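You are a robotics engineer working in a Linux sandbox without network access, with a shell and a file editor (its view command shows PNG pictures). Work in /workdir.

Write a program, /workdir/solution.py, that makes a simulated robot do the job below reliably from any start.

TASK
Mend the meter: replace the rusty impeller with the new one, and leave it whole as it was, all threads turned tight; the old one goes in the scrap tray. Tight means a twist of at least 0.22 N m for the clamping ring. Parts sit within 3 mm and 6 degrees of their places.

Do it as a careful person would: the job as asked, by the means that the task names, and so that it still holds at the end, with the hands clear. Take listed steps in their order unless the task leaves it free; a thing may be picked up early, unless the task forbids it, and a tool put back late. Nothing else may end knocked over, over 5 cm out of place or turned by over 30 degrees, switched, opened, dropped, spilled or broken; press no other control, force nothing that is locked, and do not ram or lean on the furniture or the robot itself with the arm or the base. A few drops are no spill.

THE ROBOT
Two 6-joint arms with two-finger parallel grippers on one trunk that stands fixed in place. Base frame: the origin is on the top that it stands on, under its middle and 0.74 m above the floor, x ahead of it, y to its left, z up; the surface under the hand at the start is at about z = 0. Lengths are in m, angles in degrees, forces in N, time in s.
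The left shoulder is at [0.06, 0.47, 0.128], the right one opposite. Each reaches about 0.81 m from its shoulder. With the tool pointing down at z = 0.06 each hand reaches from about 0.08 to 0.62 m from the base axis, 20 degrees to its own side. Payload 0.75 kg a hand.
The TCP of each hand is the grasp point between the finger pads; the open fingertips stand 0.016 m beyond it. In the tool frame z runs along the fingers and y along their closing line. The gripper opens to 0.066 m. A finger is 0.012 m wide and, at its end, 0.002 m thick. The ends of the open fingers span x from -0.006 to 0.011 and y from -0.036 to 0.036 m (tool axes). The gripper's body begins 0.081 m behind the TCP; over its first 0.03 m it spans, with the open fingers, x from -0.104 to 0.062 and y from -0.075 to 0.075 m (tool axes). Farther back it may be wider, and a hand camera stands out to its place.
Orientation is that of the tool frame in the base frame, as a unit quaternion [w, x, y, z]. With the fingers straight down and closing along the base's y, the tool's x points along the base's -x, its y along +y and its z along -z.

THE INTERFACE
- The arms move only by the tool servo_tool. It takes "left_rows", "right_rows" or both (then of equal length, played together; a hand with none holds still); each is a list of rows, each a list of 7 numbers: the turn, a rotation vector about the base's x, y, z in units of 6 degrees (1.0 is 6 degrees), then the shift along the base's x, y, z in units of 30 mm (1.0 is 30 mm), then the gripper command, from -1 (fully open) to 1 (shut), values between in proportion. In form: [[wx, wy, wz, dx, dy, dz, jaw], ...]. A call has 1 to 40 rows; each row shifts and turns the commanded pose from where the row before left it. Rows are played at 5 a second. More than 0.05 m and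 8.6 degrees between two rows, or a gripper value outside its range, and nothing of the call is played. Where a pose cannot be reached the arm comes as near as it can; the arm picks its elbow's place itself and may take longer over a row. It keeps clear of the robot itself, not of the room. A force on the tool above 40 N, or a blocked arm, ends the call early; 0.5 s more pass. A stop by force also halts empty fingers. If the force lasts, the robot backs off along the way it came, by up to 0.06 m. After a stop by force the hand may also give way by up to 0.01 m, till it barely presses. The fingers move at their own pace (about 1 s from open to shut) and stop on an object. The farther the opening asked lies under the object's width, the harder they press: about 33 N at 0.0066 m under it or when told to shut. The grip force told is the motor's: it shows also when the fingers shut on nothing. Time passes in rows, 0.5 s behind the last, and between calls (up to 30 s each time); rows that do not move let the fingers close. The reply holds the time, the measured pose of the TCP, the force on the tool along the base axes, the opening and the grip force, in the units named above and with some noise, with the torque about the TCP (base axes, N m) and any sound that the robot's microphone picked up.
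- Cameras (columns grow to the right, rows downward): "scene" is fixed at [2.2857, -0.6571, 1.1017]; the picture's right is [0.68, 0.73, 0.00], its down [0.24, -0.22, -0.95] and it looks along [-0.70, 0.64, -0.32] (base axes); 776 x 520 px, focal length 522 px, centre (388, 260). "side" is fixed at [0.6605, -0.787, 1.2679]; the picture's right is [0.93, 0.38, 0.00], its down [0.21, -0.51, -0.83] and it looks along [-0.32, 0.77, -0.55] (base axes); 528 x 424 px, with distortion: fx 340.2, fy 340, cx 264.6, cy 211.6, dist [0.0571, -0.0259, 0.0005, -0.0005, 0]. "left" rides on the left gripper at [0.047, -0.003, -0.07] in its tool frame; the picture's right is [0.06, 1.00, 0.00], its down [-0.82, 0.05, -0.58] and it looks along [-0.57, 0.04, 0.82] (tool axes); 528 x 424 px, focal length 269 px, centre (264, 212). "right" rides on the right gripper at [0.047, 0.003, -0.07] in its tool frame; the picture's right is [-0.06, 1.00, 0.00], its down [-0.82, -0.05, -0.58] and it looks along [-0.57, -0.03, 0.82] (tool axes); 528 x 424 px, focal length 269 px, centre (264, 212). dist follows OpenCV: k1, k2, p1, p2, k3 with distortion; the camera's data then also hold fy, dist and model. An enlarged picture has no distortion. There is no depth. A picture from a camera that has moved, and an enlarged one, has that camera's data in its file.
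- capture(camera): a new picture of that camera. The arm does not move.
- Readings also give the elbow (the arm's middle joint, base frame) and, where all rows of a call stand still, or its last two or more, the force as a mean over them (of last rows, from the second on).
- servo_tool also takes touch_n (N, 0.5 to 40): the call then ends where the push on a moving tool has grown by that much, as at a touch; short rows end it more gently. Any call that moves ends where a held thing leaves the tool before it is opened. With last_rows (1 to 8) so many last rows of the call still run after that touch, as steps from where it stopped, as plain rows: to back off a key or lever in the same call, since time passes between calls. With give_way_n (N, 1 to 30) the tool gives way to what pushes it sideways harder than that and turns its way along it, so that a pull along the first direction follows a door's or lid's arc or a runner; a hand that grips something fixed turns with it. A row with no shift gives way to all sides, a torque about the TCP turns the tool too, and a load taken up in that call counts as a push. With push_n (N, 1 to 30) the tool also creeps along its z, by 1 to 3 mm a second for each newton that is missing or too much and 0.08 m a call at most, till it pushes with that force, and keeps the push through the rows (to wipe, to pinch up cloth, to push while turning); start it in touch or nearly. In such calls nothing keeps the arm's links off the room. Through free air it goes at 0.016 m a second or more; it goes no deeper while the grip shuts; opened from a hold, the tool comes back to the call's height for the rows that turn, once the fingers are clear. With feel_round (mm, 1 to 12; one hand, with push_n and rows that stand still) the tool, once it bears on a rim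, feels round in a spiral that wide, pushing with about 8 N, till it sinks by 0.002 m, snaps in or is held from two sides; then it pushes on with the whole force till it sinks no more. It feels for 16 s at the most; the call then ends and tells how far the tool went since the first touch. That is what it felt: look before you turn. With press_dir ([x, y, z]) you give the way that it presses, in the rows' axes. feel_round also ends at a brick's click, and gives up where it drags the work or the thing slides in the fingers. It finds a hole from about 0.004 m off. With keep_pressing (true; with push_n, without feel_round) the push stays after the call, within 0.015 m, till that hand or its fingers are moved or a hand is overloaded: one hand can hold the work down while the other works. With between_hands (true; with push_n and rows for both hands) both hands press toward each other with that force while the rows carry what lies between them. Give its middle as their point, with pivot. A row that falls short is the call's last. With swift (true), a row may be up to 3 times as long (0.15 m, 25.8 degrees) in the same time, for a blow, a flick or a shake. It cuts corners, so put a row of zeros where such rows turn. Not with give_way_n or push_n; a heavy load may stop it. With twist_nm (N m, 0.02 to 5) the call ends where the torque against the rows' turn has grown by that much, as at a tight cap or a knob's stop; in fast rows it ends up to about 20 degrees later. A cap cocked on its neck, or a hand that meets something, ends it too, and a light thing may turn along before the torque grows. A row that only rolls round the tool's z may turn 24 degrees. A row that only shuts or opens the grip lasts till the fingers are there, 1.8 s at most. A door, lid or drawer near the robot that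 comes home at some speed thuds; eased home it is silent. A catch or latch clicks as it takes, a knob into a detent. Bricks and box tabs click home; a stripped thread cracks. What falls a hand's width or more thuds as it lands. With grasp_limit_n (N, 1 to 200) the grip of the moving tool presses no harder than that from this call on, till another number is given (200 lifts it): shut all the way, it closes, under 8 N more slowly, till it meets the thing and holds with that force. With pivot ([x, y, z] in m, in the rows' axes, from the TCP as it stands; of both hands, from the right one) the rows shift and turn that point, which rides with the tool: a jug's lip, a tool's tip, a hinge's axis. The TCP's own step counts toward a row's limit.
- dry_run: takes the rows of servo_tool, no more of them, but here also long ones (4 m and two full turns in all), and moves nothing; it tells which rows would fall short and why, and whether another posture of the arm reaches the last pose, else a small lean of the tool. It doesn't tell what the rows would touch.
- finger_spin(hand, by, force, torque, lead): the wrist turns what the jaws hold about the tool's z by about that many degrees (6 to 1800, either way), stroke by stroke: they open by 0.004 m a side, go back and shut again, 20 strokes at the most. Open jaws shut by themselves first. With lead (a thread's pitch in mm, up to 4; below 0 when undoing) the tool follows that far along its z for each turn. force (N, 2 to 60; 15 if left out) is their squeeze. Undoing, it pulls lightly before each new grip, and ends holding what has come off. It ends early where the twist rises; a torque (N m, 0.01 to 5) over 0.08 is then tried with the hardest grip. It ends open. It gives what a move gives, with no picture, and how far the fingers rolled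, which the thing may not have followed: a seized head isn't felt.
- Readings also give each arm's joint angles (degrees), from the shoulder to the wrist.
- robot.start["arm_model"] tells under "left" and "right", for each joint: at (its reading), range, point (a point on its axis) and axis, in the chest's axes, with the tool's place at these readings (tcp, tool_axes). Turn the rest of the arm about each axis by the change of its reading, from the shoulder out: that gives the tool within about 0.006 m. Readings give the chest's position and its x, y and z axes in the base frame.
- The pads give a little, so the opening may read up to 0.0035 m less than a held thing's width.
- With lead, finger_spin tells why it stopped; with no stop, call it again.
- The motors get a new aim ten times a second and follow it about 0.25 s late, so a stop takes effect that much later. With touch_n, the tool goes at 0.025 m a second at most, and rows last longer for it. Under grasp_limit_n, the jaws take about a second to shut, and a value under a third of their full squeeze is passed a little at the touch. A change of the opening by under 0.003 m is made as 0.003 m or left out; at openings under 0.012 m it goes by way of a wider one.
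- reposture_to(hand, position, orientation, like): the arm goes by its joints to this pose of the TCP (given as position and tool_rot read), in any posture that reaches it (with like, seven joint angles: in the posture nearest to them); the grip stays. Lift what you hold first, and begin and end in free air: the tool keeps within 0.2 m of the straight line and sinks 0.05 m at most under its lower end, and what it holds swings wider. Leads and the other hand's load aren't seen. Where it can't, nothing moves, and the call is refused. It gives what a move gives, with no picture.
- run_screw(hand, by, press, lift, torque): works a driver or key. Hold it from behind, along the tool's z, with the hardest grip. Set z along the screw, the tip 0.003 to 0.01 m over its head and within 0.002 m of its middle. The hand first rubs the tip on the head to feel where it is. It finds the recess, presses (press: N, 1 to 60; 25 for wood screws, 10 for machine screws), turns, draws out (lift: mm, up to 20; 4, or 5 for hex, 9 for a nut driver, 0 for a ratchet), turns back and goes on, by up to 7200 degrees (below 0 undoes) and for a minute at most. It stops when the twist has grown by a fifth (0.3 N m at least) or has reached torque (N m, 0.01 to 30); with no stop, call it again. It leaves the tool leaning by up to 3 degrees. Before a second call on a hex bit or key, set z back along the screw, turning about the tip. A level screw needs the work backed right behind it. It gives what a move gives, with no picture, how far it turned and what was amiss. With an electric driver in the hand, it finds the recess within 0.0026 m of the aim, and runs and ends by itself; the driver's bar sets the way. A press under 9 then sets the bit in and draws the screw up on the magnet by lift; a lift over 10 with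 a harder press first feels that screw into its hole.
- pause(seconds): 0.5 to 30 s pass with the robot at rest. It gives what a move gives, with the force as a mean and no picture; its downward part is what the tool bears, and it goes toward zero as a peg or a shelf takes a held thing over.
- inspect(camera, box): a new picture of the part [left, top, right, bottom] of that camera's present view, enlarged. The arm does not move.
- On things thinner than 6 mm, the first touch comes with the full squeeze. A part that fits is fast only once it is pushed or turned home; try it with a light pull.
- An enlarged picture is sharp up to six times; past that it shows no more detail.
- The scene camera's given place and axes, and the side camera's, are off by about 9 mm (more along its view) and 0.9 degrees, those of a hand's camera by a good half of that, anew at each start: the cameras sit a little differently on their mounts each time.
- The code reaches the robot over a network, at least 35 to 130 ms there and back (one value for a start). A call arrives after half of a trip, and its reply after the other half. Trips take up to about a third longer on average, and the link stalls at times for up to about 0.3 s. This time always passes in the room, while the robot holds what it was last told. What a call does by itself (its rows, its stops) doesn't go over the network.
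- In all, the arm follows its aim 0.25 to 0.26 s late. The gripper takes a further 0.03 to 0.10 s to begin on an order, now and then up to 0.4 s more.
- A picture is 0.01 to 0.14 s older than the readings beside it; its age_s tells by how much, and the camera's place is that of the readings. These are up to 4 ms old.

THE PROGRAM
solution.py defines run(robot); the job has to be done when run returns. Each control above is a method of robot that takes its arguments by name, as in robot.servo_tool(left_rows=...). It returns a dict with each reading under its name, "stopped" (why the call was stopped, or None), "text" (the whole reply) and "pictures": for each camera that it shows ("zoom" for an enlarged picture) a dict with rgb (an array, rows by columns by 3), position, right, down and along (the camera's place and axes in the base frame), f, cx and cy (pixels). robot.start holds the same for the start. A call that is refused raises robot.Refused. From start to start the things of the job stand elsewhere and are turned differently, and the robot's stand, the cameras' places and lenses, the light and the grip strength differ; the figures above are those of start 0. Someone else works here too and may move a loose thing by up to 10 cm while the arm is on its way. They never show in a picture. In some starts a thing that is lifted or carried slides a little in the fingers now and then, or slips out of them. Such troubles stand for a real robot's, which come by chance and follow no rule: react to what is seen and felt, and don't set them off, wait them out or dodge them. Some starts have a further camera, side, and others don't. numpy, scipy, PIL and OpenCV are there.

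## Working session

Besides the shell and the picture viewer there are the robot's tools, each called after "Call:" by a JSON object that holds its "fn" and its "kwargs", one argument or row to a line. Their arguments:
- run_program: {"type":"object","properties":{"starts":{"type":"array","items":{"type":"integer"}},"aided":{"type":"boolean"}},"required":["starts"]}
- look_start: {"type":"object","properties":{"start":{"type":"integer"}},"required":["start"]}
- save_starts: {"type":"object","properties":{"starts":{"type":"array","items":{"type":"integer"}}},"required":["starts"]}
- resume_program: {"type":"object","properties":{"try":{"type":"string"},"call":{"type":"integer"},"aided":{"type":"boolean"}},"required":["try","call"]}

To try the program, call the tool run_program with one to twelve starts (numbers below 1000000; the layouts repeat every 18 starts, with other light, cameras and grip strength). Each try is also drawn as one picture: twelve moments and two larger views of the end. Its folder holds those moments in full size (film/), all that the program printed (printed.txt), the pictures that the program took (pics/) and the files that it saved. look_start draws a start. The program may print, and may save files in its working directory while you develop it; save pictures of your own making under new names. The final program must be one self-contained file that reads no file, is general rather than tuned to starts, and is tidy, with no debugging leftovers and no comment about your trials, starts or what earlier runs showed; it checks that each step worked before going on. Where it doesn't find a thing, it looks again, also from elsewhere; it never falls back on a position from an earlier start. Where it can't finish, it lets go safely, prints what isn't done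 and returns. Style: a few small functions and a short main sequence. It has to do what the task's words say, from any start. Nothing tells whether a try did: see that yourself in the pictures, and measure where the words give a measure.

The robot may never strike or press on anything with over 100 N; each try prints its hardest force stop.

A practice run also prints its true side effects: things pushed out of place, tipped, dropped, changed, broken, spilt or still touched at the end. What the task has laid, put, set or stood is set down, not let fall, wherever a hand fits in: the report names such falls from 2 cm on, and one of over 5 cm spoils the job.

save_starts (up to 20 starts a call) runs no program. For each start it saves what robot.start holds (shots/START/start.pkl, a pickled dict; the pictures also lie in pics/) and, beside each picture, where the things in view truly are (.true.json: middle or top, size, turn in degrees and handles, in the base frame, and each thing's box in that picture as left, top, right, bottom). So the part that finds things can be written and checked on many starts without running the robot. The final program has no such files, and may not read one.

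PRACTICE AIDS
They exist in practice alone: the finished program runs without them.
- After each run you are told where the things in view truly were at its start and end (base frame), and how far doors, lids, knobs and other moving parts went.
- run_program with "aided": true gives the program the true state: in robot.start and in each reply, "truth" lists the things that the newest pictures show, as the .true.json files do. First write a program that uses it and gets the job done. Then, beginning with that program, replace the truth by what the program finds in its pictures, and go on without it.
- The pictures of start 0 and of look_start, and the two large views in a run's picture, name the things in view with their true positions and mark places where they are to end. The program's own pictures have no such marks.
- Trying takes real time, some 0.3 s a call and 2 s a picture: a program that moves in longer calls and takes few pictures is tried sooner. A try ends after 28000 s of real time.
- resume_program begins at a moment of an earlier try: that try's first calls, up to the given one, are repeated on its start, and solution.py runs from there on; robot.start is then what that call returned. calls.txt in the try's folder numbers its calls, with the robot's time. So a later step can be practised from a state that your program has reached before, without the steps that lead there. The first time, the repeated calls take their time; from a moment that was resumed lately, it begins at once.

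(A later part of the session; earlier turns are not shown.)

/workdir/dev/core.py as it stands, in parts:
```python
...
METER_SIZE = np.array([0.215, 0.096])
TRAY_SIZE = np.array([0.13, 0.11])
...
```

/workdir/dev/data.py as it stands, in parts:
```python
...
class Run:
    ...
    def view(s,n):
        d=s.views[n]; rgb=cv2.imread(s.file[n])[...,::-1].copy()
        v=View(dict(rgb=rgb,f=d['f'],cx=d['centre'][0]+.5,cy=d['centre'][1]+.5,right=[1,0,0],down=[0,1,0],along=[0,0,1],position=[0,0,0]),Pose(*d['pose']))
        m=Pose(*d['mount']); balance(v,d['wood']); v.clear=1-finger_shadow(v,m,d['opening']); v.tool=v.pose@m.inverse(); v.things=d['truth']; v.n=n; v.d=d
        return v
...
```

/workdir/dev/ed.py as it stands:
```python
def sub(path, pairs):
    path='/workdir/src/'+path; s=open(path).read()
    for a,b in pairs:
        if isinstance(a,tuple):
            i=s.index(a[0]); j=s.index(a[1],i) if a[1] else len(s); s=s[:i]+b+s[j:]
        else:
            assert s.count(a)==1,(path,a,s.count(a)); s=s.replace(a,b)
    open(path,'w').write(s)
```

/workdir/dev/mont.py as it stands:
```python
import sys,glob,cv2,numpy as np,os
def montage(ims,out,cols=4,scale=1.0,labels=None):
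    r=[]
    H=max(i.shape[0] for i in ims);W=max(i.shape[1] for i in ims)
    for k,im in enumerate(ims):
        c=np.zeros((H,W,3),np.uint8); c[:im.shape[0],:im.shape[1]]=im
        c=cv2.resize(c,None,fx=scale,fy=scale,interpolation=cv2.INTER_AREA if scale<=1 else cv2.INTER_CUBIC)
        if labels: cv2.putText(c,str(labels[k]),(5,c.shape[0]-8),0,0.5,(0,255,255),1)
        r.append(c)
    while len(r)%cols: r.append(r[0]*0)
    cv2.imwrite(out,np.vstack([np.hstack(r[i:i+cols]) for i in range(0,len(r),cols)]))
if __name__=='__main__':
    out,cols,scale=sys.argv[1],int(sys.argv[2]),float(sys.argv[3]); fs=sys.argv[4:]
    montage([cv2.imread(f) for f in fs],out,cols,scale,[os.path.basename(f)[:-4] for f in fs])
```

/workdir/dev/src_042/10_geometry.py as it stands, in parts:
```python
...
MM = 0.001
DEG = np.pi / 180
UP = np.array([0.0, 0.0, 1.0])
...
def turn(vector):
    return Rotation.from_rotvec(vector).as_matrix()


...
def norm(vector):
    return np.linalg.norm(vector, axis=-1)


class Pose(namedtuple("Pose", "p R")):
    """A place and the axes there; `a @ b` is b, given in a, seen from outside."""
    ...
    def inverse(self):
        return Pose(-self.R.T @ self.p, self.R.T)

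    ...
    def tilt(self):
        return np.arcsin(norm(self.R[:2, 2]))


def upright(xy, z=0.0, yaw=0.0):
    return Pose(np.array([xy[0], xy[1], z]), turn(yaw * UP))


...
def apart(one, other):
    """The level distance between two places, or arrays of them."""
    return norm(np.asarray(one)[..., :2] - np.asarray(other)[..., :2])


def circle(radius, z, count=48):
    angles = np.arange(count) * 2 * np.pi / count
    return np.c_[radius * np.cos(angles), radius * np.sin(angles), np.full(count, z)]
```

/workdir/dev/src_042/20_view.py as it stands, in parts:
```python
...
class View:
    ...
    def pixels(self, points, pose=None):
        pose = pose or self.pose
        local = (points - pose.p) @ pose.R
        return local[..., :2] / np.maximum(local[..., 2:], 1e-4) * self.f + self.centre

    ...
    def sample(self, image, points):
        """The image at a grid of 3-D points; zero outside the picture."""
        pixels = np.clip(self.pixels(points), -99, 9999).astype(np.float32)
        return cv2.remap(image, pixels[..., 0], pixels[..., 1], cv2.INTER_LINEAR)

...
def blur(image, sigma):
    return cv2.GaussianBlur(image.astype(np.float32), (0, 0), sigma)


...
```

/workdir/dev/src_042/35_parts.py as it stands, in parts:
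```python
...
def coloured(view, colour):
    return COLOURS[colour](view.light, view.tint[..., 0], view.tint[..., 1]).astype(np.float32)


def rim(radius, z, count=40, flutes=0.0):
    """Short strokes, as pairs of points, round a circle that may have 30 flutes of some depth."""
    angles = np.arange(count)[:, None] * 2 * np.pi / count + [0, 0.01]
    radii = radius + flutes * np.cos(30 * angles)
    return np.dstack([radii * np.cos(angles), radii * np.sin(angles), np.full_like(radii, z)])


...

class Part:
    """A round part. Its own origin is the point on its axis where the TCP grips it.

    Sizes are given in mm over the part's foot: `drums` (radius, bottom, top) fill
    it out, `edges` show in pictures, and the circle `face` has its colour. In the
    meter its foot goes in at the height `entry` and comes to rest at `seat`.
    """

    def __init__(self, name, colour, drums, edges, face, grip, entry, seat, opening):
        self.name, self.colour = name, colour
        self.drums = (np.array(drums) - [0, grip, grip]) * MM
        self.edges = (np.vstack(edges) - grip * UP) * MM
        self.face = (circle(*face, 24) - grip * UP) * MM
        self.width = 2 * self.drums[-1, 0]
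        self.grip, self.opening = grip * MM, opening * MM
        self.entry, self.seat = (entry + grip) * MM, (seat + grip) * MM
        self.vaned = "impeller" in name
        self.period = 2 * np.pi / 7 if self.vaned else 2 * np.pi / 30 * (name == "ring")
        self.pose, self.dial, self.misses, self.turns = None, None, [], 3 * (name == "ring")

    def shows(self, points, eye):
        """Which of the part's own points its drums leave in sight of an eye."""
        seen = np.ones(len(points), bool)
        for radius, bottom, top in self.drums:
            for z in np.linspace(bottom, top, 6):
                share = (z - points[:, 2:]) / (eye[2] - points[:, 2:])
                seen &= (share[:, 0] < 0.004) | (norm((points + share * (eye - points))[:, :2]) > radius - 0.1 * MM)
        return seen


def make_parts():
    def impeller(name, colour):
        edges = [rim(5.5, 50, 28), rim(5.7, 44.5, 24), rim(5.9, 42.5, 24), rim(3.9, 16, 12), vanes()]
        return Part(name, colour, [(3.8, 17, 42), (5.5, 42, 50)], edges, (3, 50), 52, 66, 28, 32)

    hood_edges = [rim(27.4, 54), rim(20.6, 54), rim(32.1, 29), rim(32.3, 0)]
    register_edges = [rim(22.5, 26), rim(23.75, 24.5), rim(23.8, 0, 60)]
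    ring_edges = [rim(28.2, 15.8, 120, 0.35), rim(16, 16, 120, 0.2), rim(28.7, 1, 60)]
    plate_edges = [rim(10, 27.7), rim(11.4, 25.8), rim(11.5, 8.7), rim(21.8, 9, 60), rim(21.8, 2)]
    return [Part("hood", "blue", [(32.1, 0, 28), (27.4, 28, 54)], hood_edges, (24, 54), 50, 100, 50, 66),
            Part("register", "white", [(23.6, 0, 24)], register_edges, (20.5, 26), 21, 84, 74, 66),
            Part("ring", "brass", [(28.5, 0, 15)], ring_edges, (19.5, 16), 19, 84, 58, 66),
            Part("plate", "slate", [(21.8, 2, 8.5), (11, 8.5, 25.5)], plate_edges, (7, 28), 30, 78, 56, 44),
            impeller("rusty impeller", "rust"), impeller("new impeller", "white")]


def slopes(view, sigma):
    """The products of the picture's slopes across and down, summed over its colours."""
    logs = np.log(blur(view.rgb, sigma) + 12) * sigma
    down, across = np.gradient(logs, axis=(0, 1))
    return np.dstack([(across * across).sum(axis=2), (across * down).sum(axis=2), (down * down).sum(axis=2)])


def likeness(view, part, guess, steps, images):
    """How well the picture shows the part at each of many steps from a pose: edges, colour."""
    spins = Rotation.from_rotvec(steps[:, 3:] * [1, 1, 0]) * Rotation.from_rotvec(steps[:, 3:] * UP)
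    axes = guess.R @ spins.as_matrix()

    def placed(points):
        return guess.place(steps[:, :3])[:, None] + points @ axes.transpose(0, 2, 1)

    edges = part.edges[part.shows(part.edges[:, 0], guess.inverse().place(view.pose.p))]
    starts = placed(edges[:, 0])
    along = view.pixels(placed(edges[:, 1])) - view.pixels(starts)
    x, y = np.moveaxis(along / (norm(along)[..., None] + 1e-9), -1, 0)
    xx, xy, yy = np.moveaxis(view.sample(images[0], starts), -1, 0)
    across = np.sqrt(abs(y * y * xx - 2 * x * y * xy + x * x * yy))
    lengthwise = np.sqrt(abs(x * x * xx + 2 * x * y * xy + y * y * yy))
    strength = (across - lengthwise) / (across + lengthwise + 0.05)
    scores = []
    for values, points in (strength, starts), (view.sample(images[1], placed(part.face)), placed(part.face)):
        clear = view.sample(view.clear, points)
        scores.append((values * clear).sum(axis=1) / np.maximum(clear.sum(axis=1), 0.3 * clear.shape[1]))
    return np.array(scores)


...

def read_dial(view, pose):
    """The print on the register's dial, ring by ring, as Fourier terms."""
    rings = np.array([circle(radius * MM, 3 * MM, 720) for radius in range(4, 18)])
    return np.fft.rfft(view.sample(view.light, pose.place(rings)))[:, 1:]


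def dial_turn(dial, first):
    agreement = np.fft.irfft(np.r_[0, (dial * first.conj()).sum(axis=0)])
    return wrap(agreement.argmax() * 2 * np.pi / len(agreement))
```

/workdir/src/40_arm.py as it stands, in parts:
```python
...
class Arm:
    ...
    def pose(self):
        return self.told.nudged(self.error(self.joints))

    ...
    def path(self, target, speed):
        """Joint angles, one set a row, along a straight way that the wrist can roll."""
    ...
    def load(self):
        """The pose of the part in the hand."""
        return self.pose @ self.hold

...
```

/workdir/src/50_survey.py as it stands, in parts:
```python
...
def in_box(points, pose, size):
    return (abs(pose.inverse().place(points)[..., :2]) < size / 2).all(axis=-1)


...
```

Call:
{"fn": "run_program", "kwargs": {
  "starts": [402,403,404,405,406,407,408,409,410,411,412,413],
  "aided": true
}}

```text
start 402: the program ran to its end; ended at 504 s after 327 calls; force stops 0; side effects: none; picture: runs/045_start402/film.png
truly, at the start (base frame, m): new impeller middle [0.124, -0.029, 0.025], turned 13.0 degrees; meter register middle [0.245, 0.05, 0.087], turned 90.0 degrees; meter hood middle [0.245, 0.05, 0.077], turned 90.0 degrees; scrap top [0.02, 0.19, 0.004], turned 90.0 degrees; scrap tray middle [0.02, 0.19, 0.015], turned 90.0 degrees
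truly, at the end (base frame, m): new impeller middle [0.147, 0.041, 0.025], turned 9.0 degrees; sealing plate middle [0.106, 0.167, 0.017], turned -130.0 degrees; meter register middle [0.326, 0.026, 0.013], turned 178.0 degrees; clamping ring middle [0.355, 0.112, 0.008], turned 167.0 degrees; meter hood middle [0.221, -0.198, 0.032], turned 33.0 degrees; rusty impeller middle [0.119, 0.125, 0.013], turned 94.0 degrees; scrap top [0.019, 0.19, 0.004], turned 90.0 degrees
The meter is mended.

start 403: the program ran to its end; ended at 501 s after 339 calls; force stops 0; side effects: wm register on the floor; wm worn was dropped, not set down; picture: runs/045_start403/film.png
truly, at the start (base frame, m): new impeller middle [0.141, -0.071, 0.025], turned 142.0 degrees; meter register middle [0.245, 0.0, 0.087], turned 90.0 degrees; meter hood middle [0.245, 0.0, 0.077], turned 90.0 degrees; scrap tray middle [0.02, 0.14, 0.015], turned 90.0 degrees
truly, at the end (base frame, m): new impeller middle [0.293, -0.173, 0.025], turned 91.0 degrees; sealing plate middle [0.238, -0.188, 0.017], turned -3.0 degrees; clamping ring middle [0.329, -0.08, 0.008], turned 121.0 degrees; meter hood middle [0.31, -0.023, 0.036], turned 7.0 degrees; rusty impeller middle [0.408, -0.337, 0.025], turned 110.0 degrees; scrap top [0.02, 0.14, 0.004], turned 90.0 degrees
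The meter is mended.

start 404: the program ran to its end; ended at 503 s after 346 calls; force stops 0; side effects: wm worn was dropped, not set down; picture: runs/045_start404/film.png
truly, at the start (base frame, m): new impeller middle [0.146, -0.039, 0.025], turned -76.0 degrees; meter register middle [0.18, -0.244, 0.087], turned -45.0 degrees; meter hood middle [0.18, -0.244, 0.077], turned -45.0 degrees; scrap top [0.438, -0.184, 0.004], turned -45.0 degrees; scrap tray middle [0.438, -0.184, 0.015], turned -45.0 degrees
truly, at the end (base frame, m): new impeller middle [0.345, -0.362, 0.013], turned -149.0 degrees; sealing plate middle [0.212, -0.133, 0.017], turned -108.0 degrees; meter register middle [0.31, -0.391, 0.013], turned -160.0 degrees; clamping ring middle [0.038, -0.216, 0.008], turned 43.0 degrees; meter hood middle [0.278, -0.179, 0.032], turned -144.0 degrees; rusty impeller middle [0.227, -0.052, 0.025], turned -158.0 degrees; scrap top [0.438, -0.184, 0.004], turned -45.0 degrees; scrap tray middle [0.438, -0.184, 0.015], turned -45.0 degrees
The meter is mended.

start 405: the program ran to its end; ended at 552 s after 351 calls; force stops 0; side effects: wm worn was dropped, not set down; picture: runs/045_start405/film.png
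truly, at the start (base frame, m): new impeller middle [0.025, -0.224, 0.025], turned -89.0 degrees; meter register middle [0.245, 0.0, 0.087], turned 90.0 degrees; meter hood middle [0.245, 0.0, 0.077], turned 90.0 degrees; scrap top [0.02, 0.14, 0.004], turned 90.0 degrees; scrap tray middle [0.02, 0.14, 0.015], turned 90.0 degrees
truly, at the end (base frame, m): new impeller middle [0.316, -0.309, 0.014], turned 113.0 degrees; sealing plate middle [0.279, 0.137, 0.014], turned -164.0 degrees; meter register middle [0.341, 0.081, 0.013], turned 176.0 degrees; clamping ring middle [0.229, 0.181, 0.008], turned 157.0 degrees; meter hood middle [0.345, 0.024, 0.027], turned 159.0 degrees; rusty impeller middle [0.346, 0.155, 0.013], turned 2.0 degrees; scrap top [0.02, 0.14, 0.004], turned 90.0 degrees
The meter is mended.

start 406: the program ran to its end; ended at 542 s after 343 calls; force stops 0; side effects: wm worn was dropped, not set down; picture: runs/045_start406/film.png
truly, at the start (base frame, m): new impeller middle [0.366, 0.035, 0.025], turned -153.0 degrees; meter register middle [0.245, 0.05, 0.087], turned 90.0 degrees; meter hood middle [0.245, 0.05, 0.077], turned 90.0 degrees; scrap tray middle [0.02, 0.19, 0.015], turned 90.0 degrees
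truly, at the end (base frame, m): 
The meter is mended.

start 407: the program ran to its end; ended at 512 s after 332 calls; force stops 0; side effects: wm worn was dropped, not set down; picture: runs/045_start407/film.png
truly, at the start (base frame, m): new impeller middle [0.117, 0.008, 0.025], turned 20.0 degrees; meter register middle [0.173, -0.103, 0.087], turned 45.0 degrees; meter hood middle [0.173, -0.103, 0.077], turned 45.0 degrees; scrap tray middle [0.113, 0.156, 0.015], turned 45.0 degrees
truly, at the end (base frame, m): 
The meter is mended.

start 408: the program ran to its end; ended at 515 s after 340 calls; force stops 0; side effects: none; picture: runs/045_start408/film.png
truly, at the start (base frame, m): new impeller middle [0.126, -0.04, 0.025], turned 89.0 degrees; meter register middle [0.18, -0.244, 0.087], turned -45.0 degrees; meter hood middle [0.18, -0.244, 0.077], turned -45.0 degrees; scrap top [0.438, -0.184, 0.004], turned -45.0 degrees; scrap tray middle [0.438, -0.184, 0.015], turned -45.0 degrees; water meter leaflet middle [0.513, -0.009, 0.133], turned -46.0 degrees
truly, at the end (base frame, m): 
The meter is mended.

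start 409: the program ran to its end; ended at 513 s after 342 calls; force stops 0; side effects: none; picture: runs/045_start409/film.png
truly, at the start (base frame, m): new impeller middle [0.31, 0.193, 0.025], turned -112.0 degrees; meter register middle [0.18, 0.244, 0.087], turned -135.0 degrees; meter hood middle [0.18, 0.244, 0.077], turned -135.0 degrees; scrap top [0.24, -0.014, 0.004], turned -135.0 degrees
truly, at the end (base frame, m): new impeller middle [0.435, 0.404, 0.013], turned -122.0 degrees; sealing plate middle [-0.044, 0.252, 0.014], turned -50.0 degrees; meter register middle [0.307, 0.406, 0.013], turned 157.0 degrees; clamping ring middle [0.358, 0.309, 0.008], turned -51.0 degrees; meter hood middle [0.06, 0.216, 0.033], turned 126.0 degrees; rusty impeller middle [0.331, 0.226, 0.025], turned 35.0 degrees; scrap top [0.24, -0.014, 0.004], turned -135.0 degrees
The meter is mended.

start 410: the program ran to its end; ended at 541 s after 345 calls; force stops 0; side effects: none; picture: runs/045_start410/film.png
truly, at the start (base frame, m): new impeller middle [0.136, -0.109, 0.025], turned -7.0 degrees; meter register middle [0.11, -0.244, 0.087], turned -45.0 degrees; meter hood middle [0.11, -0.244, 0.077], turned -45.0 degrees; scrap top [0.368, -0.184, 0.004], turned -45.0 degrees; scrap tray middle [0.368, -0.184, 0.015], turned -45.0 degrees
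truly, at the end (base frame, m): new impeller middle [0.286, -0.129, 0.013], turned 134.0 degrees; sealing plate middle [0.281, -0.402, 0.017], turned 29.0 degrees; meter register middle [-0.171, -0.23, 0.013], turned 161.0 degrees; clamping ring middle [0.256, -0.245, 0.008], turned -30.0 degrees; meter hood middle [-0.201, -0.28, 0.027], turned 63.0 degrees; scrap top [0.368, -0.184, 0.004], turned -45.0 degrees; scrap tray middle [0.368, -0.184, 0.015], turned -45.0 degrees
The meter is mended.

start 411: the program ran to its end; ended at 454 s after 305 calls; force stops 0; side effects: wm worn was dropped, not set down; picture: runs/045_start411/film.png
truly, at the start (base frame, m): new impeller middle [0.095, 0.03, 0.025], turned -147.0 degrees; meter register middle [0.245, 0.0, 0.087], turned 90.0 degrees; meter hood middle [0.245, 0.0, 0.077], turned 90.0 degrees; scrap top [0.02, 0.14, 0.004], turned 90.0 degrees; scrap tray middle [0.02, 0.14, 0.015], turned 90.0 degrees
truly, at the end (base frame, m): 
The meter is mended.

start 412: the program ran to its end; ended at 551 s after 351 calls; force stops 0; side effects: wm worn was dropped, not set down; picture: runs/045_start412/film.png
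truly, at the start (base frame, m): new impeller middle [0.039, -0.191, 0.025], turned 97.0 degrees; meter register middle [0.245, 0.0, 0.087], turned 90.0 degrees; meter hood middle [0.245, 0.0, 0.077], turned 90.0 degrees; scrap top [0.02, 0.14, 0.004], turned 90.0 degrees; scrap tray middle [0.02, 0.14, 0.015], turned 90.0 degrees
truly, at the end (base frame, m): new impeller middle [0.29, -0.049, 0.037], turned -19.0 degrees; sealing plate middle [0.26, 0.458, 0.017], turned -160.0 degrees; meter register middle [0.223, 0.172, 0.013], turned -176.0 degrees; clamping ring middle [0.342, 0.166, 0.008], turned 167.0 degrees; meter hood middle [0.39, 0.069, 0.027], turned 173.0 degrees; rusty impeller middle [0.243, 0.323, 0.013], turned 27.0 degrees; scrap top [0.02, 0.14, 0.004], turned 90.0 degrees
The meter is mended.

start 413: the program ran to its end; ended at 512 s after 331 calls; force stops 0; side effects: wm hood on the floor; wm worn was dropped, not set down; picture: runs/045_start413/film.png
truly, at the start (base frame, m): new impeller middle [0.255, 0.152, 0.025], turned 21.0 degrees; meter register middle [0.11, 0.244, 0.087], turned -135.0 degrees; meter hood middle [0.11, 0.244, 0.077], turned -135.0 degrees; scrap top [0.17, -0.014, 0.004], turned -135.0 degrees
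truly, at the end (base frame, m): new impeller middle [0.116, 0.109, 0.014], turned 164.0 degrees; sealing plate middle [-0.005, 0.242, 0.017], turned 114.0 degrees; meter register middle [-0.172, 0.288, 0.013], turned 63.0 degrees; clamping ring middle [0.351, 0.337, 0.008], turned -47.0 degrees; meter hood middle [0.302, -0.259, -0.713], turned 20.0 degrees; rusty impeller middle [-0.144, 0.16, 0.014], turned 132.0 degrees; scrap top [0.17, -0.014, 0.004], turned -135.0 degrees
The meter is mended.
```

```bash
cd /workdir; cat > dev/dl.py <<'E'
from data import *
def cases(pat=('044_*','045_*')):
    for d in sorted(sum([glob.glob('/workdir/runs/'+p) for p in pat],[])):
        if not os.path.exists(d+'/drops.pkl'): continue
        R=None
        for c in pickle.load(open(d+'/drops.pkl','rb')):
            R=R or Run(os.path.basename(d)); c['R']=R; c['meter']=Pose(*R.d['meter']); c['id']=R.name[-3:]+c['part'][:3]
            t=c['truth']; c['where']='lost' if not t else 'floor' if t['centre'][2]<0 else 'meter' if in_box(np.array(t['centre']),c['meter'],METER_SIZE+.02) else 'tray' if in_box(np.array(t['centre']),Pose(*c['tray']),TRAY_SIZE) else 'bench'
            yield c
if __name__=='__main__':
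    by={}
    for c in cases():
        t=c['truth']; by.setdefault(c['part'],[]).append(f"{c['id'][:3]}:{c['where'][0]}"+(f"{t['tilt']}/z{t['centre'][2]*1000:.0f}/d{apart(t['centre'],c['at'])*100:.0f}" if t else '')+('' if c['close'] else '(no)'))
    for k,v in by.items(): print(k,' '.join(v))
E
cd dev && python3 dl.py; grep -h "SKIP" ../runs/045_*/log.txt
```

```text
hood 400:f100/z-708/d68(no) 401:b100/z32/d45 402:b100/z32/d31 403:b18/z36/d6 404:b100/z32/d7 405:b0/z27/d5 406:b0/z27/d10 407:b100/z32/d15 408:b100/z32/d12 409:b13/z34/d4 410:b0/z27/d11 411:b180/z27/d19 412:b0/z27/d4 413:l(no)
register 400:f90/z-716/d90(no) 401:b180/z13/d5 402:b0/z13/d7 403:l(no) 404:b0/z13/d2 405:b0/z13/d5 406:b0/z13/d4 407:b164/z19/d6 408:b0/z13/d5 409:b180/z13/d5 410:b180/z13/d10 411:b90/z24/d5 412:b0/z13/d3 413:b180/z13/d11
ring 400:b168/z14/d5 401:b0/z8/d5 402:b0/z8/d2 403:b0/z8/d6 404:b0/z8/d1 405:b0/z8/d2 406:l(no) 407:l(no) 408:l(no) 409:b0/z8/d3 410:b0/z8/d7 411:l(no) 412:b0/z8/d0 413:b180/z8/d11
plate 400:b90/z21/d4 401:b122/z17/d12 402:b122/z17/d13 403:b122/z17/d4 404:b122/z17/d2 405:b0/z14/d7 406:b122/z17/d27 407:b122/z17/d2 408:b0/z14/d2 409:b180/z14/d11 410:b122/z17/d3 411:b122/z17/d1 412:b122/z17/d34 413:b122/z17/d3
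rusty impeller 400:b107/z14/d10 401:b107/z14/d24 402:b107/z13/d15 403:b0/z25/d23 404:b0/z25/d4 405:b107/z13/d7 406:b87/z18/d3 407:b107/z14/d16 408:b0/z25/d7 409:b0/z25/d2 410:b107/z13/d10 411:b180/z25/d9 412:b107/z13/d11 413:b107/z14/d14
new impeller 400:b107/z14/d22(no) 401:b107/z13/d15 403:b0/z25/d8 404:b107/z13/d12 405:b107/z14/d19 406:b107/z13/d23 407:l(no) 408:b107/z14/d18 409:b107/z13/d19 410:b107/z13/d13 412:m0/z37/d8 413:b107/z14/d15
 319  490.9  SKIP new impeller the new impeller is not where it was
 297  440.5  SKIP new impeller the new impeller is not where it was
```

```bash
cd /workdir/dev && cat > t.py <<'E'
from dl import *
want=['411hoo','404hoo','409hoo','401reg','411reg','407reg','413rin','400rin','409pla','400pla','401pla','411rus','400rus','406rus','401new','412new']
ims=[];lab=[]
for c in cases():
    if c['id'] in want:
        for n in c['close'][0::3]:
            v=c['R'].view(n); p=v.pixels(np.array(c['truth']['centre'])); r=v.f*.055/norm(np.array(c['truth']['centre'])-v.pose.p); k=100/r
            ims.append(cv2.warpAffine(v.rgb[...,::-1].copy(),np.array([[k,0,100-k*p[0]],[0,k,100-k*p[1]]]),(200,200),flags=cv2.INTER_CUBIC)); lab.append(c['id']+' %d'%c['truth']['tilt'])
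montage(ims,'/workdir/my/t.png',8,1,lab)
E
python3 t.py
```

```text
(no output)
```

View /workdir/my/t.png

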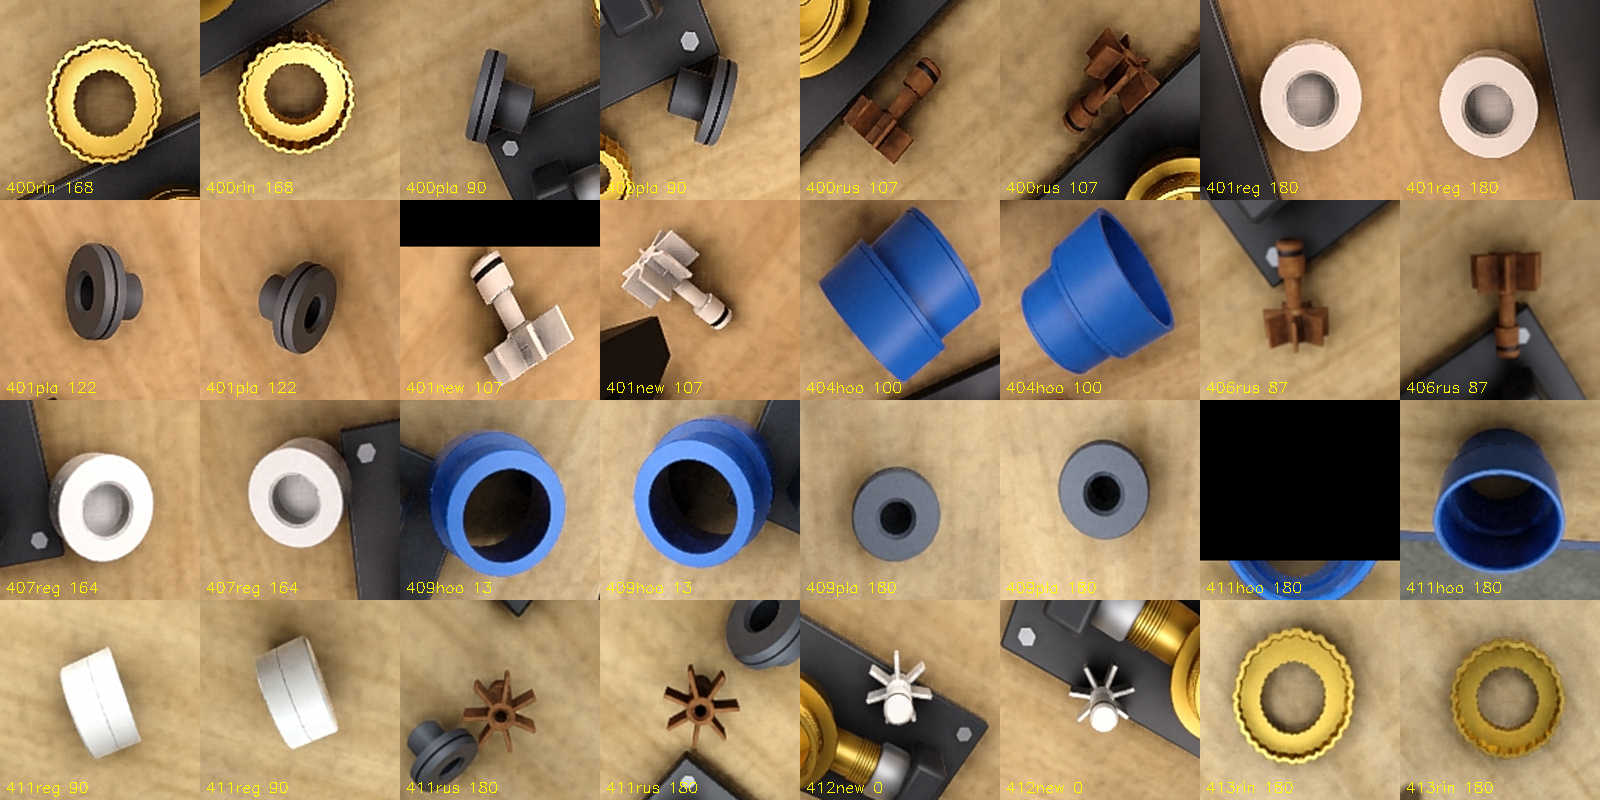

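```bash
cd /workdir/dev && python3 - <<'E'
from ed import sub
sub('35_parts.py',[
(("class Part:","    def shows("),'''class Part:
    """A round part. Its own origin is the point on its axis where the TCP grips it.

    Sizes are given in mm over the part's foot: `drums` (radius, bottom, top) fill
    it out, `edges` show in pictures, and the circle `face` has its colour. In the
    meter its foot goes in at the height `entry` and comes to rest at `seat`.
    Fallen on its side it rests at the tilt `lying`, in degrees.
    """

    def __init__(self, name, colour, drums, edges, face, grip, entry, seat, opening, lying):
        self.name, self.colour = name, colour
        self.drums = (np.array(drums) - [0, grip, grip]) * MM
        self.edges = (np.vstack(edges) - grip * UP) * MM
        self.face = (circle(*face, 24) - grip * UP) * MM
        self.width = 2 * self.drums[-1, 0]
        self.grip, self.opening, self.lying = grip * MM, opening * MM, lying * DEG
        self.entry, self.seat = (entry + grip) * MM, (seat + grip) * MM
        self.waist = Pose(self.drums[0, 1:].mean() * UP, np.eye(3))
        self.vaned = "impeller" in name
        self.period = 2 * np.pi / 7 if self.vaned else 2 * np.pi / 30 * (name == "ring")
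        self.pose, self.dial, self.misses, self.turns = None, None, [], 3 * (name == "ring")

    def skin(self, outward):
        """Points all over the part, moved out of it by some way, in the axes of its waist."""
        drums = np.vstack([self.drums, [[0.015, -self.grip, 0.015 - self.grip]]]) if self.vaned else self.drums
        rings = [circle(radius + outward, z, 12) for radius, bottom, top in drums
                 for z in np.linspace(bottom - outward, top + outward, 3)]
        return np.vstack(rings) - self.waist.p

    def foot(self, pose):
        """The height of the part's lowest point at a pose."""
        return pose.place(self.edges[:, 0])[:, 2].min()

'''),
('(3, 50), 52, 66, 28, 32)','(3, 50), 52, 66, 28, 32, 107)'),
(("    hood_edges =","def slopes"),'''    hood_edges = [rim(27.4, 54), rim(20.6, 54), rim(32.1, 29), rim(32.3, 0), rim(29.6, 0)]
    register_edges = [rim(22.5, 26), rim(23.75, 24.5), rim(23.8, 0, 60), rim(12.2, 0, 60)]
    ring_edges = [rim(28.2, 15.8, 120, 0.35), rim(16, 16, 120, 0.2), rim(28.7, 1, 60), rim(25.8, 0, 60)]
    plate_edges = [rim(10, 27.7), rim(11.4, 25.8), rim(11.5, 8.7), rim(21.8, 9, 60), rim(21.8, 2), rim(8, 0)]
    return [Part("hood", "blue", [(32.1, 0, 28), (27.4, 28, 54)], hood_edges, (24, 54), 50, 100, 50, 66, 100),
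            Part("register", "white", [(23.6, 0, 24)], register_edges, (20.5, 26), 21, 84, 74, 66, 90),
            Part("ring", "brass", [(28.5, 0, 15)], ring_edges, (19.5, 16), 19, 84, 58, 66, 90),
            Part("plate", "slate", [(21.8, 2, 8.5), (11, 8.5, 25.5)], plate_edges, (7, 28), 30, 78, 56, 44, 122),
            impeller("rusty impeller", "rust"), impeller("new impeller", "white")]


'''),
(("def likeness(","def read_dial"),'''def placed(points, guess, steps):
    """A part's own points at each of many steps from a pose."""
    spins = Rotation.from_rotvec(steps[:, 3:] * [1, 1, 0]) * Rotation.from_rotvec(steps[:, 3:] * UP)
    return guess.place(steps[:, :3])[:, None] + points @ (guess.R @ spins.as_matrix()).transpose(0, 2, 1)


def mean_in_sight(view, points, values):
    clear = view.sample(view.clear, points)
    return (values * clear).sum(axis=1) / np.maximum(clear.sum(axis=1), 0.3 * clear.shape[1])


def edge_match(view, part, guess, steps, sigma):
    """How well the picture's edges follow those of the part, at each of many steps from a pose."""
    edges = part.edges[part.shows(part.edges[:, 0], guess.inverse().place(view.pose.p))]
    starts = placed(edges[:, 0], guess, steps)
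    along = view.pixels(placed(edges[:, 1], guess, steps)) - view.pixels(starts)
    x, y = np.moveaxis(along / (norm(along)[..., None] + 1e-9), -1, 0)
    xx, xy, yy = np.moveaxis(view.sample(slopes(view, sigma), starts), -1, 0)
    across = np.sqrt(abs(y * y * xx - 2 * x * y * xy + x * x * yy))
    lengthwise = np.sqrt(abs(x * x * xx + 2 * x * y * xy + y * y * yy))
    return mean_in_sight(view, starts, (across - lengthwise) / (across + lengthwise + 0.05))


def colour_match(views, part, points, sigma=1.5):
    """How much of each set of points has the part's colour in the pictures."""
    return np.mean([mean_in_sight(view, points, view.sample(blur(coloured(view, part.colour), sigma), points))
                    for view in views], axis=0)


def seek(score, spread, count=3000):
    """The step within a spread that scores best, found by an ever finer random search."""
    random = np.random.default_rng(0)
    steps, kept = random.uniform(-1, 1, (count, 6)) * spread, np.zeros((1, 6))
    for sigma, shrink in (2.5, 0.2), (2.0, 0.12), (1.5, 0.07), (1.0, 0.04), (1.0, 0.02), (1.0, 0.01):
        steps = np.vstack([kept, steps])
        order = np.argsort(0.01 * norm(steps[:, :5] / (spread[:5] + 1e-9)) ** 2 - score(steps, sigma))
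        kept = steps[order[:int(4 + 200 * shrink)]]
        steps = kept[random.integers(len(kept), size=1200)] + random.normal(size=(1200, 6)) * spread * shrink
    return kept[0]


def best_fit(views, part, guess, shift, lean):
    """How much the pictures look like the part at its best pose near a guess, and that pose."""
    def match(steps, sigma):
        edges = np.mean([edge_match(view, part, guess, steps, sigma) for view in views], axis=0)
        return np.array([edges, colour_match(views, part, placed(part.face, guess, steps))])

    spread = np.r_[shift * MM, np.array(lean) * DEG, part.period / 2]
    step = seek(lambda steps, sigma: [1, 0.3] @ match(steps, sigma), spread)
    edges, face = match(step[None], 1.0)[:, 0]
    return edges * min(0.6 + face, 1), guess @ Pose(step[:3], turn(step[3:] * [1, 1, 0]))


def fit_part(view, part, guess, shift, lean=(0, 0)):
    """The part's pose near a guess, or None if the picture does not show it there.

    It is sought within `shift` (mm) along the guess's axes and `lean` (degrees)
    about them; a long shift or a lean counts only where it fits clearly better.
    """
    score, pose = 0, None
    for share in 0.2, 1:
        for leaning in sorted({(0, 0), lean}):
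            found = best_fit([view], part, guess, share * np.array(shift), leaning)
            score, pose = found if found[0] > score + 0.025 else (score, pose)
    if score < 0.28:
        return None
    return pose if part.dial is None else pose @ upright([0, 0], yaw=dial_turn(read_dial(view, pose), part.dial))


def rough_pose(views, part, place):
    """The pose near a place, at any tilt, in which the part best fills its colour in the pictures."""
    def filling(steps, sigma):
        inside, outside = (colour_match(views, part, placed(part.skin(way), guess, steps), sigma)
                           for way in (-1 * MM, 4 * MM))
        return inside - 0.6 * outside

    guess = upright(place, place[2])
    step = seek(filling, np.r_[np.full(3, 25 * MM), np.pi, np.pi, 0], 20000)
    return guess @ Pose(step[:3], turn(step[3:])) @ part.waist.inverse()


'''),
])
sub('10_geometry.py',[("        return np.arcsin(norm(self.R[:2, 2]))","        return np.arctan2(norm(self.R[:2, 2]), self.R[2, 2])")])
E
grep -n "\.tilt" ../src/*.py; python3 build.py; cat > t.py <<'E'
from dl import *
import sys
from multiprocessing import Pool
C=[c for c in cases() if c['close'] and (len(sys.argv)<2 or any(a in c['id'] for a in sys.argv[1:]))]
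def mid(p,pose): return pose.place([0,0,HEIGHT[p.name]/2-p.grip])
def one(i):
    c=C[i]; p=PARTS[c['part']]; t=c['truth']; vs=[c['R'].view(n) for n in c['close']]; t0=time.time()
    place=np.array(t['centre'])+np.random.default_rng(i).uniform(-1,1,3)*.008; place[2]=.022
    r=rough_pose(vs[::2],p,place); t1=time.time()
    m=Pose(np.array([0,0,HEIGHT[p.name]/2-p.grip]),np.eye(3))
    f=r@m@Pose(np.zeros(3),np.diag([1.,-1,-1]))@m.inverse()
    res=[best_fit(vs[::2],p,g,np.array([7,7,7]),(15,15)) for g in (r,f)]+[best_fit(vs[::2],p,upright(mid(p,r),p.grip),np.array([10,10,0]),(0,0))]
    s=f"{c['id']} {t['tilt']:3d} rough t{r.tilt/DEG:3.0f} {np.round((mid(p,r)-t['centre'])*1000)} | "+' | '.join(f"{a:.2f} t{b.tilt/DEG:3.0f} e{norm(mid(p,b)-t['centre'])*1000:.1f} f{p.foot(b)*1000:.0f}" for a,b in res)
    b=max(res,key=lambda x:x[0])[1]; ok=abs(b.tilt/DEG-t['tilt'])<8 and norm(mid(p,b)-t['centre'])<.004
    return s+('' if ok else '  BAD'),t1-t0,time.time()-t1
with Pool(2) as P: out=P.map(one,range(len(C)))
for s in sorted(out,key=lambda s:s[0][3:6]): print(s[0])
print(np.mean([o[1:] for o in out],axis=0))
E
OMP_NUM_THREADS=1 python3 t.py
```

```text
../src/60_handling.py:121:    if pose is None or pose.tilt > 6 * DEG:
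401hoo 100 rough t  7 [ 1. -5.  2.] | 0.17 t  3 e5.9 f4 | 0.24 t170 e7.2 f-4 | 0.14 t  0 e8.3 f0  BAD
402hoo 100 rough t 13 [ 1. -1. -2.] | 0.15 t 18 e0.7 f-3 | 0.23 t168 e5.6 f-4 | 0.11 t  0 e5.2 f0  BAD
403hoo  18 rough t 12 [ 4. -3. 10.] | 0.73 t 18 e3.9 f0 | 0.36 t153 e3.3 f-1 | 0.42 t  0 e12.9 f0
404hoo 100 rough t 10 [ 2. -3. -2.] | 0.15 t 18 e4.9 f-5 | 0.23 t168 e5.3 f-5 | 0.12 t  0 e6.6 f0  BAD
405hoo   0 rough t  4 [0. 3. 8.] | 0.73 t  0 e1.9 f0 | 0.48 t177 e6.1 f-7 | 0.73 t  0 e2.0 f0
406hoo   0 rough t  2 [ 5. -2. 10.] | 0.73 t  0 e5.5 f-1 | 0.49 t174 e6.8 f-7 | 0.73 t  0 e5.3 f0  BAD
407hoo 100 rough t 29 [ 3. -4.  5.] | 0.18 t 29 e3.9 f-4 | 0.28 t159 e4.5 f-2 | 0.17 t  0 e13.1 f0  BAD
408hoo 100 rough t170 [ -3.   4. -14.] | 0.24 t171 e10.5 f-7 | 0.10 t 13 e10.9 f-12 | 0.09 t  0 e8.0 f0  BAD
409hoo  13 rough t  9 [3. 3. 8.] | 0.70 t 13 e4.4 f0 | 0.38 t158 e7.6 f-4 | 0.44 t  0 e7.5 f0  BAD
410hoo   0 rough t 13 [ 0. -3.  9.] | 0.73 t  1 e2.0 f-1 | 0.37 t174 e2.9 f-5 | 0.74 t  0 e2.3 f0
411hoo 180 rough t 17 [-2. -1.  9.] | 0.45 t 22 e3.9 f-6 | 0.67 t179 e2.7 f-0 | 0.42 t  0 e4.9 f0
412hoo   0 rough t  6 [ 4. -1.  8.] | 0.73 t  0 e3.0 f-0 | 0.50 t171 e6.3 f-10 | 0.73 t  0 e3.1 f0
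401new 107 rough t121 [ 6. -9.  6.] | 0.33 t108 e6.8 f-0 | 0.08 t 45 e9.2 f-17 | 0.03 t  0 e20.1 f-0  BAD
403new   0 rough t  4 [ 1. -1.  2.] | 0.48 t  0 e3.5 f0 | 0.09 t173 e2.6 f2 | 0.48 t  0 e3.4 f-0
404new 107 rough t 99 [4. 1. 2.] | 0.30 t108 e4.4 f1 | 0.05 t 83 e6.0 f-6 | 0.08 t  0 e13.6 f-0  BAD
405new 107 rough t100 [ 2.  2. -3.] | 0.31 t109 e3.6 f0 | 0.07 t 84 e16.2 f-11 | 0.09 t  0 e12.2 f-0
406new 107 rough t100 [-1. -0. -3.] | 0.28 t110 e1.1 f-0 | 0.01 t 71 e6.3 f-18 | 0.06 t  0 e14.5 f-0
408new 107 rough t102 [-6.  4. -4.] | 0.34 t108 e5.8 f-1 | 0.03 t 76 e10.4 f-12 | 0.09 t  0 e17.7 f-0  BAD
409new 107 rough t102 [ 3. -2. -3.] | 0.28 t109 e5.1 f-1 | 0.03 t 70 e9.2 f-20 | 0.07 t  0 e12.8 f-0  BAD
410new 107 rough t122 [-5. -3.  4.] | 0.13 t126 e6.4 f-3 | 0.08 t 49 e7.3 f-16 | 0.03 t  0 e18.9 f-0  BAD
412new   0 rough t  7 [3. 3. 4.] | 0.49 t  1 e2.3 f11 | 0.09 t165 e6.8 f17 | 0.25 t  0 e12.2 f-0
413new 107 rough t122 [4. 4. 5.] | 0.12 t126 e8.1 f-0 | 0.08 t 54 e10.1 f-6 | 0.04 t  0 e19.5 f-0  BAD
400pla  90 rough t 90 [-2. -0. -1.] | 0.35 t 98 e2.5 f2 | 0.20 t 93 e12.9 f-7 | 0.15 t  0 e9.0 f0
401pla 122 rough t105 [ 4. -5. -9.] | 0.54 t124 e5.4 f-0 | 0.20 t 83 e16.2 f-10 | 0.22 t  0 e4.6 f0  BAD
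402pla 122 rough t118 [-4. -5. -5.] | 0.53 t123 e6.2 f-1 | 0.23 t 52 e6.0 f-10 | 0.22 t  0 e7.1 f0  BAD
403pla 122 rough t119 [ 3. -2. -5.] | 0.53 t124 e3.8 f-1 | 0.20 t 53 e4.3 f-12 | 0.22 t  0 e3.9 f0
404pla 122 rough t123 [ 1. -2. -4.] | 0.53 t124 e3.1 f0 | 0.21 t 51 e3.3 f-11 | 0.21 t  0 e5.6 f0
405pla   0 rough t 26 [ 0.  5. -2.] | 0.52 t  4 e1.5 f-2 | 0.41 t168 e12.7 f-14 | 0.56 t  0 e1.2 f0
406pla 122 rough t 51 [ 1. -4.  3.] | 0.25 t 36 e5.7 f-4 | 0.39 t129 e5.6 f-1 | 0.16 t  0 e8.3 f0  BAD
407pla 122 rough t121 [-5. -1. -4.] | 0.56 t124 e4.6 f0 | 0.23 t 51 e6.3 f-11 | 0.23 t  0 e7.2 f0  BAD
408pla   0 rough t 29 [-6.  9. -2.] | 0.55 t  3 e5.8 f-1 | 0.43 t175 e13.5 f-13 | 0.58 t  0 e5.9 f0  BAD
409pla 180 rough t 28 [ 4.  6. 12.] | 0.36 t 18 e17.2 f12 | 0.61 t164 e7.8 f-1 | 0.36 t  0 e6.3 f0  BAD
410pla 122 rough t127 [-2.  1. -4.] | 0.60 t124 e2.5 f-0 | 0.24 t 53 e2.6 f-9 | 0.24 t  0 e6.5 f0
411pla 122 rough t122 [-1. -1. -3.] | 0.57 t124 e2.3 f-1 | 0.24 t 51 e2.8 f-10 | 0.23 t  0 e5.1 f0
412pla 122 rough t109 [10. -1. -5.] | 0.46 t126 e10.1 f2 | 0.21 t 68 e23.1 f-26 | 0.16 t  0 e6.9 f0  BAD
413pla 122 rough t111 [ 1.  0. -5.] | 0.49 t124 e2.0 f-1 | 0.21 t 85 e11.0 f-11 | 0.21 t  0 e7.9 f0
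401reg 180 rough t180 [ 5. -3.  2.] | 0.74 t179 e6.1 f-2 | 0.68 t  0 e5.7 f2 | 0.67 t  0 e5.4 f0  BAD
402reg   0 rough t178 [-4. -2.  1.] | 0.41 t178 e3.9 f-2 | 0.71 t  1 e4.3 f0 | 0.71 t  0 e4.0 f0  BAD
404reg   0 rough t177 [ 4. -0.  1.] | 0.40 t179 e4.4 f0 | 0.72 t  1 e4.8 f1 | 0.72 t  0 e4.6 f0  BAD
405reg   0 rough t178 [0. 2. 1.] | 0.43 t175 e2.5 f-3 | 0.71 t  1 e1.8 f-0 | 0.71 t  0 e2.0 f0
406reg   0 rough t180 [ 7. -1.  2.] | 0.42 t177 e7.2 f-2 | 0.71 t  1 e6.7 f0 | 0.71 t  0 e6.7 f0  BAD
407reg 164 rough t174 [-1. -3.  1.] | 0.73 t166 e3.9 f-1 | 0.69 t 13 e3.5 f2 | 0.46 t  0 e7.2 f0
408reg   0 rough t177 [-5.  4.  1.] | 0.41 t174 e6.5 f-3 | 0.74 t  1 e5.7 f-0 | 0.73 t  0 e5.8 f0  BAD
409reg 180 rough t179 [ 5. -2.  3.] | 0.74 t180 e5.7 f-1 | 0.68 t  1 e6.2 f2 | 0.66 t  0 e5.9 f0  BAD
410reg 180 rough t175 [-1. -2.  3.] | 0.75 t177 e2.7 f-2 | 0.71 t  2 e3.0 f1 | 0.69 t  0 e1.9 f0
411reg  90 rough t 92 [-2. -1. -2.] | 0.33 t 98 e3.8 f1 | 0.52 t 90 e2.5 f-1 | 0.19 t  0 e11.2 f0
412reg   0 rough t180 [6. 2. 1.] | 0.40 t178 e6.8 f-1 | 0.69 t  1 e6.5 f0 | 0.69 t  0 e6.6 f0  BAD
413reg 180 rough t159 [-1.  1. -1.] | 0.63 t162 e0.9 f-7 | 0.61 t 16 e2.9 f-3 | 0.57 t  0 e2.9 f0  BAD
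400rin 168 rough t163 [-2. -1.  2.] | 0.48 t168 e3.2 f1 | 0.53 t 22 e7.7 f-8 | 0.49 t  0 e6.8 f0  BAD
401rin   0 rough t176 [ 4. -2.  2.] | 0.35 t174 e8.2 f3 | 0.58 t  0 e4.6 f-0 | 0.58 t  0 e4.6 f0  BAD
402rin   0 rough t171 [-4. -2.  1.] | 0.33 t172 e9.2 f3 | 0.56 t  1 e4.5 f-1 | 0.56 t  0 e4.6 f0  BAD
403rin   0 rough t172 [ 1. -3. -0.] | 0.37 t176 e6.2 f3 | 0.59 t  1 e3.6 f-1 | 0.59 t  0 e3.6 f0
404rin   0 rough t179 [ 3. -3. -0.] | 0.35 t175 e7.3 f3 | 0.57 t  1 e4.7 f-1 | 0.57 t  0 e4.8 f0  BAD
405rin   0 rough t  8 [-0.  0.  1.] | 0.57 t  1 e0.4 f-1 | 0.35 t175 e5.4 f3 | 0.57 t  0 e0.4 f0
409rin   0 rough t174 [ 4. -2. -0.] | 0.36 t175 e7.9 f4 | 0.57 t  2 e4.1 f-1 | 0.56 t  0 e4.3 f0  BAD
410rin   0 rough t179 [-2.  0. -0.] | 0.34 t178 e6.1 f4 | 0.56 t  2 e2.4 f-2 | 0.56 t  0 e2.2 f0
412rin   0 rough t173 [ 5. -0.  1.] | 0.35 t175 e8.8 f4 | 0.57 t  1 e5.3 f-0 | 0.57 t  0 e5.3 f0  BAD
413rin 180 rough t176 [-0.  3. -1.] | 0.46 t177 e3.8 f0 | 0.52 t  2 e7.7 f-8 | 0.41 t  0 e3.8 f0  BAD
400rus 107 rough t100 [-3.  1. -2.] | 0.22 t111 e2.9 f-2 | 0.06 t 70 e12.6 f-11 | 0.06 t  0 e13.7 f-0
401rus 107 rough t105 [ 3. -4. -1.] | 0.23 t112 e7.1 f-4 | 0.18 t 84 e16.9 f-0 | 0.06 t  0 e18.3 f-0  BAD
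402rus 107 rough t101 [-4. -5. -3.] | 0.24 t110 e6.0 f-1 | 0.05 t 68 e12.7 f-21 | 0.05 t  0 e13.1 f-0  BAD
403rus   0 rough t  2 [-1. -3.  2.] | 0.41 t  1 e3.6 f-2 | 0.08 t174 e9.6 f2 | 0.40 t  0 e3.4 f-0
404rus   0 rough t  1 [ 0. -2.  1.] | 0.42 t  1 e2.7 f0 | 0.11 t164 e18.5 f3 | 0.42 t  0 e2.6 f-0
405rus 107 rough t104 [-1. -1. -3.] | 0.26 t109 e1.5 f-1 | 0.04 t 87 e6.4 f-6 | 0.10 t  0 e14.3 f-0
406rus  87 rough t 87 [5. 1. 1.] | 0.27 t 86 e4.9 f-2 | 0.04 t 80 e12.4 f-10 | 0.09 t  0 e11.6 f-0  BAD
407rus 107 rough t101 [-6.  1. -4.] | 0.24 t110 e6.1 f-2 | 0.04 t 72 e8.1 f-18 | 0.12 t  0 e16.4 f-0  BAD
408rus   0 rough t  2 [-3.  4.  3.] | 0.41 t  0 e6.5 f-1 | 0.09 t162 e16.9 f-0 | 0.41 t  0 e6.5 f-0  BAD
409rus   0 rough t  3 [ 3. -1.  0.] | 0.40 t  1 e3.6 f-2 | 0.10 t162 e18.1 f-4 | 0.40 t  0 e3.5 f-0
410rus 107 rough t114 [-2.  0. -4.] | 0.34 t115 e2.7 f-0 | 0.07 t 59 e11.7 f-24 | 0.06 t  0 e12.3 f-0  BAD
411rus 180 rough t 12 [ 1. -5.  4.] | 0.20 t 16 e5.6 f-2 | 0.32 t178 e1.9 f-0 | 0.12 t  0 e1.7 f-0
412rus 107 rough t106 [ 7. -0. -3.] | 0.24 t109 e6.9 f-1 | 0.06 t 48 e14.0 f-29 | 0.06 t  0 e18.9 f-0  BAD
413rus 107 rough t102 [ 3. -2. -4.] | 0.22 t110 e3.7 f-1 | 0.06 t 75 e12.8 f-14 | 0.08 t  0 e17.5 f-0
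[0.9242 3.5544]
```

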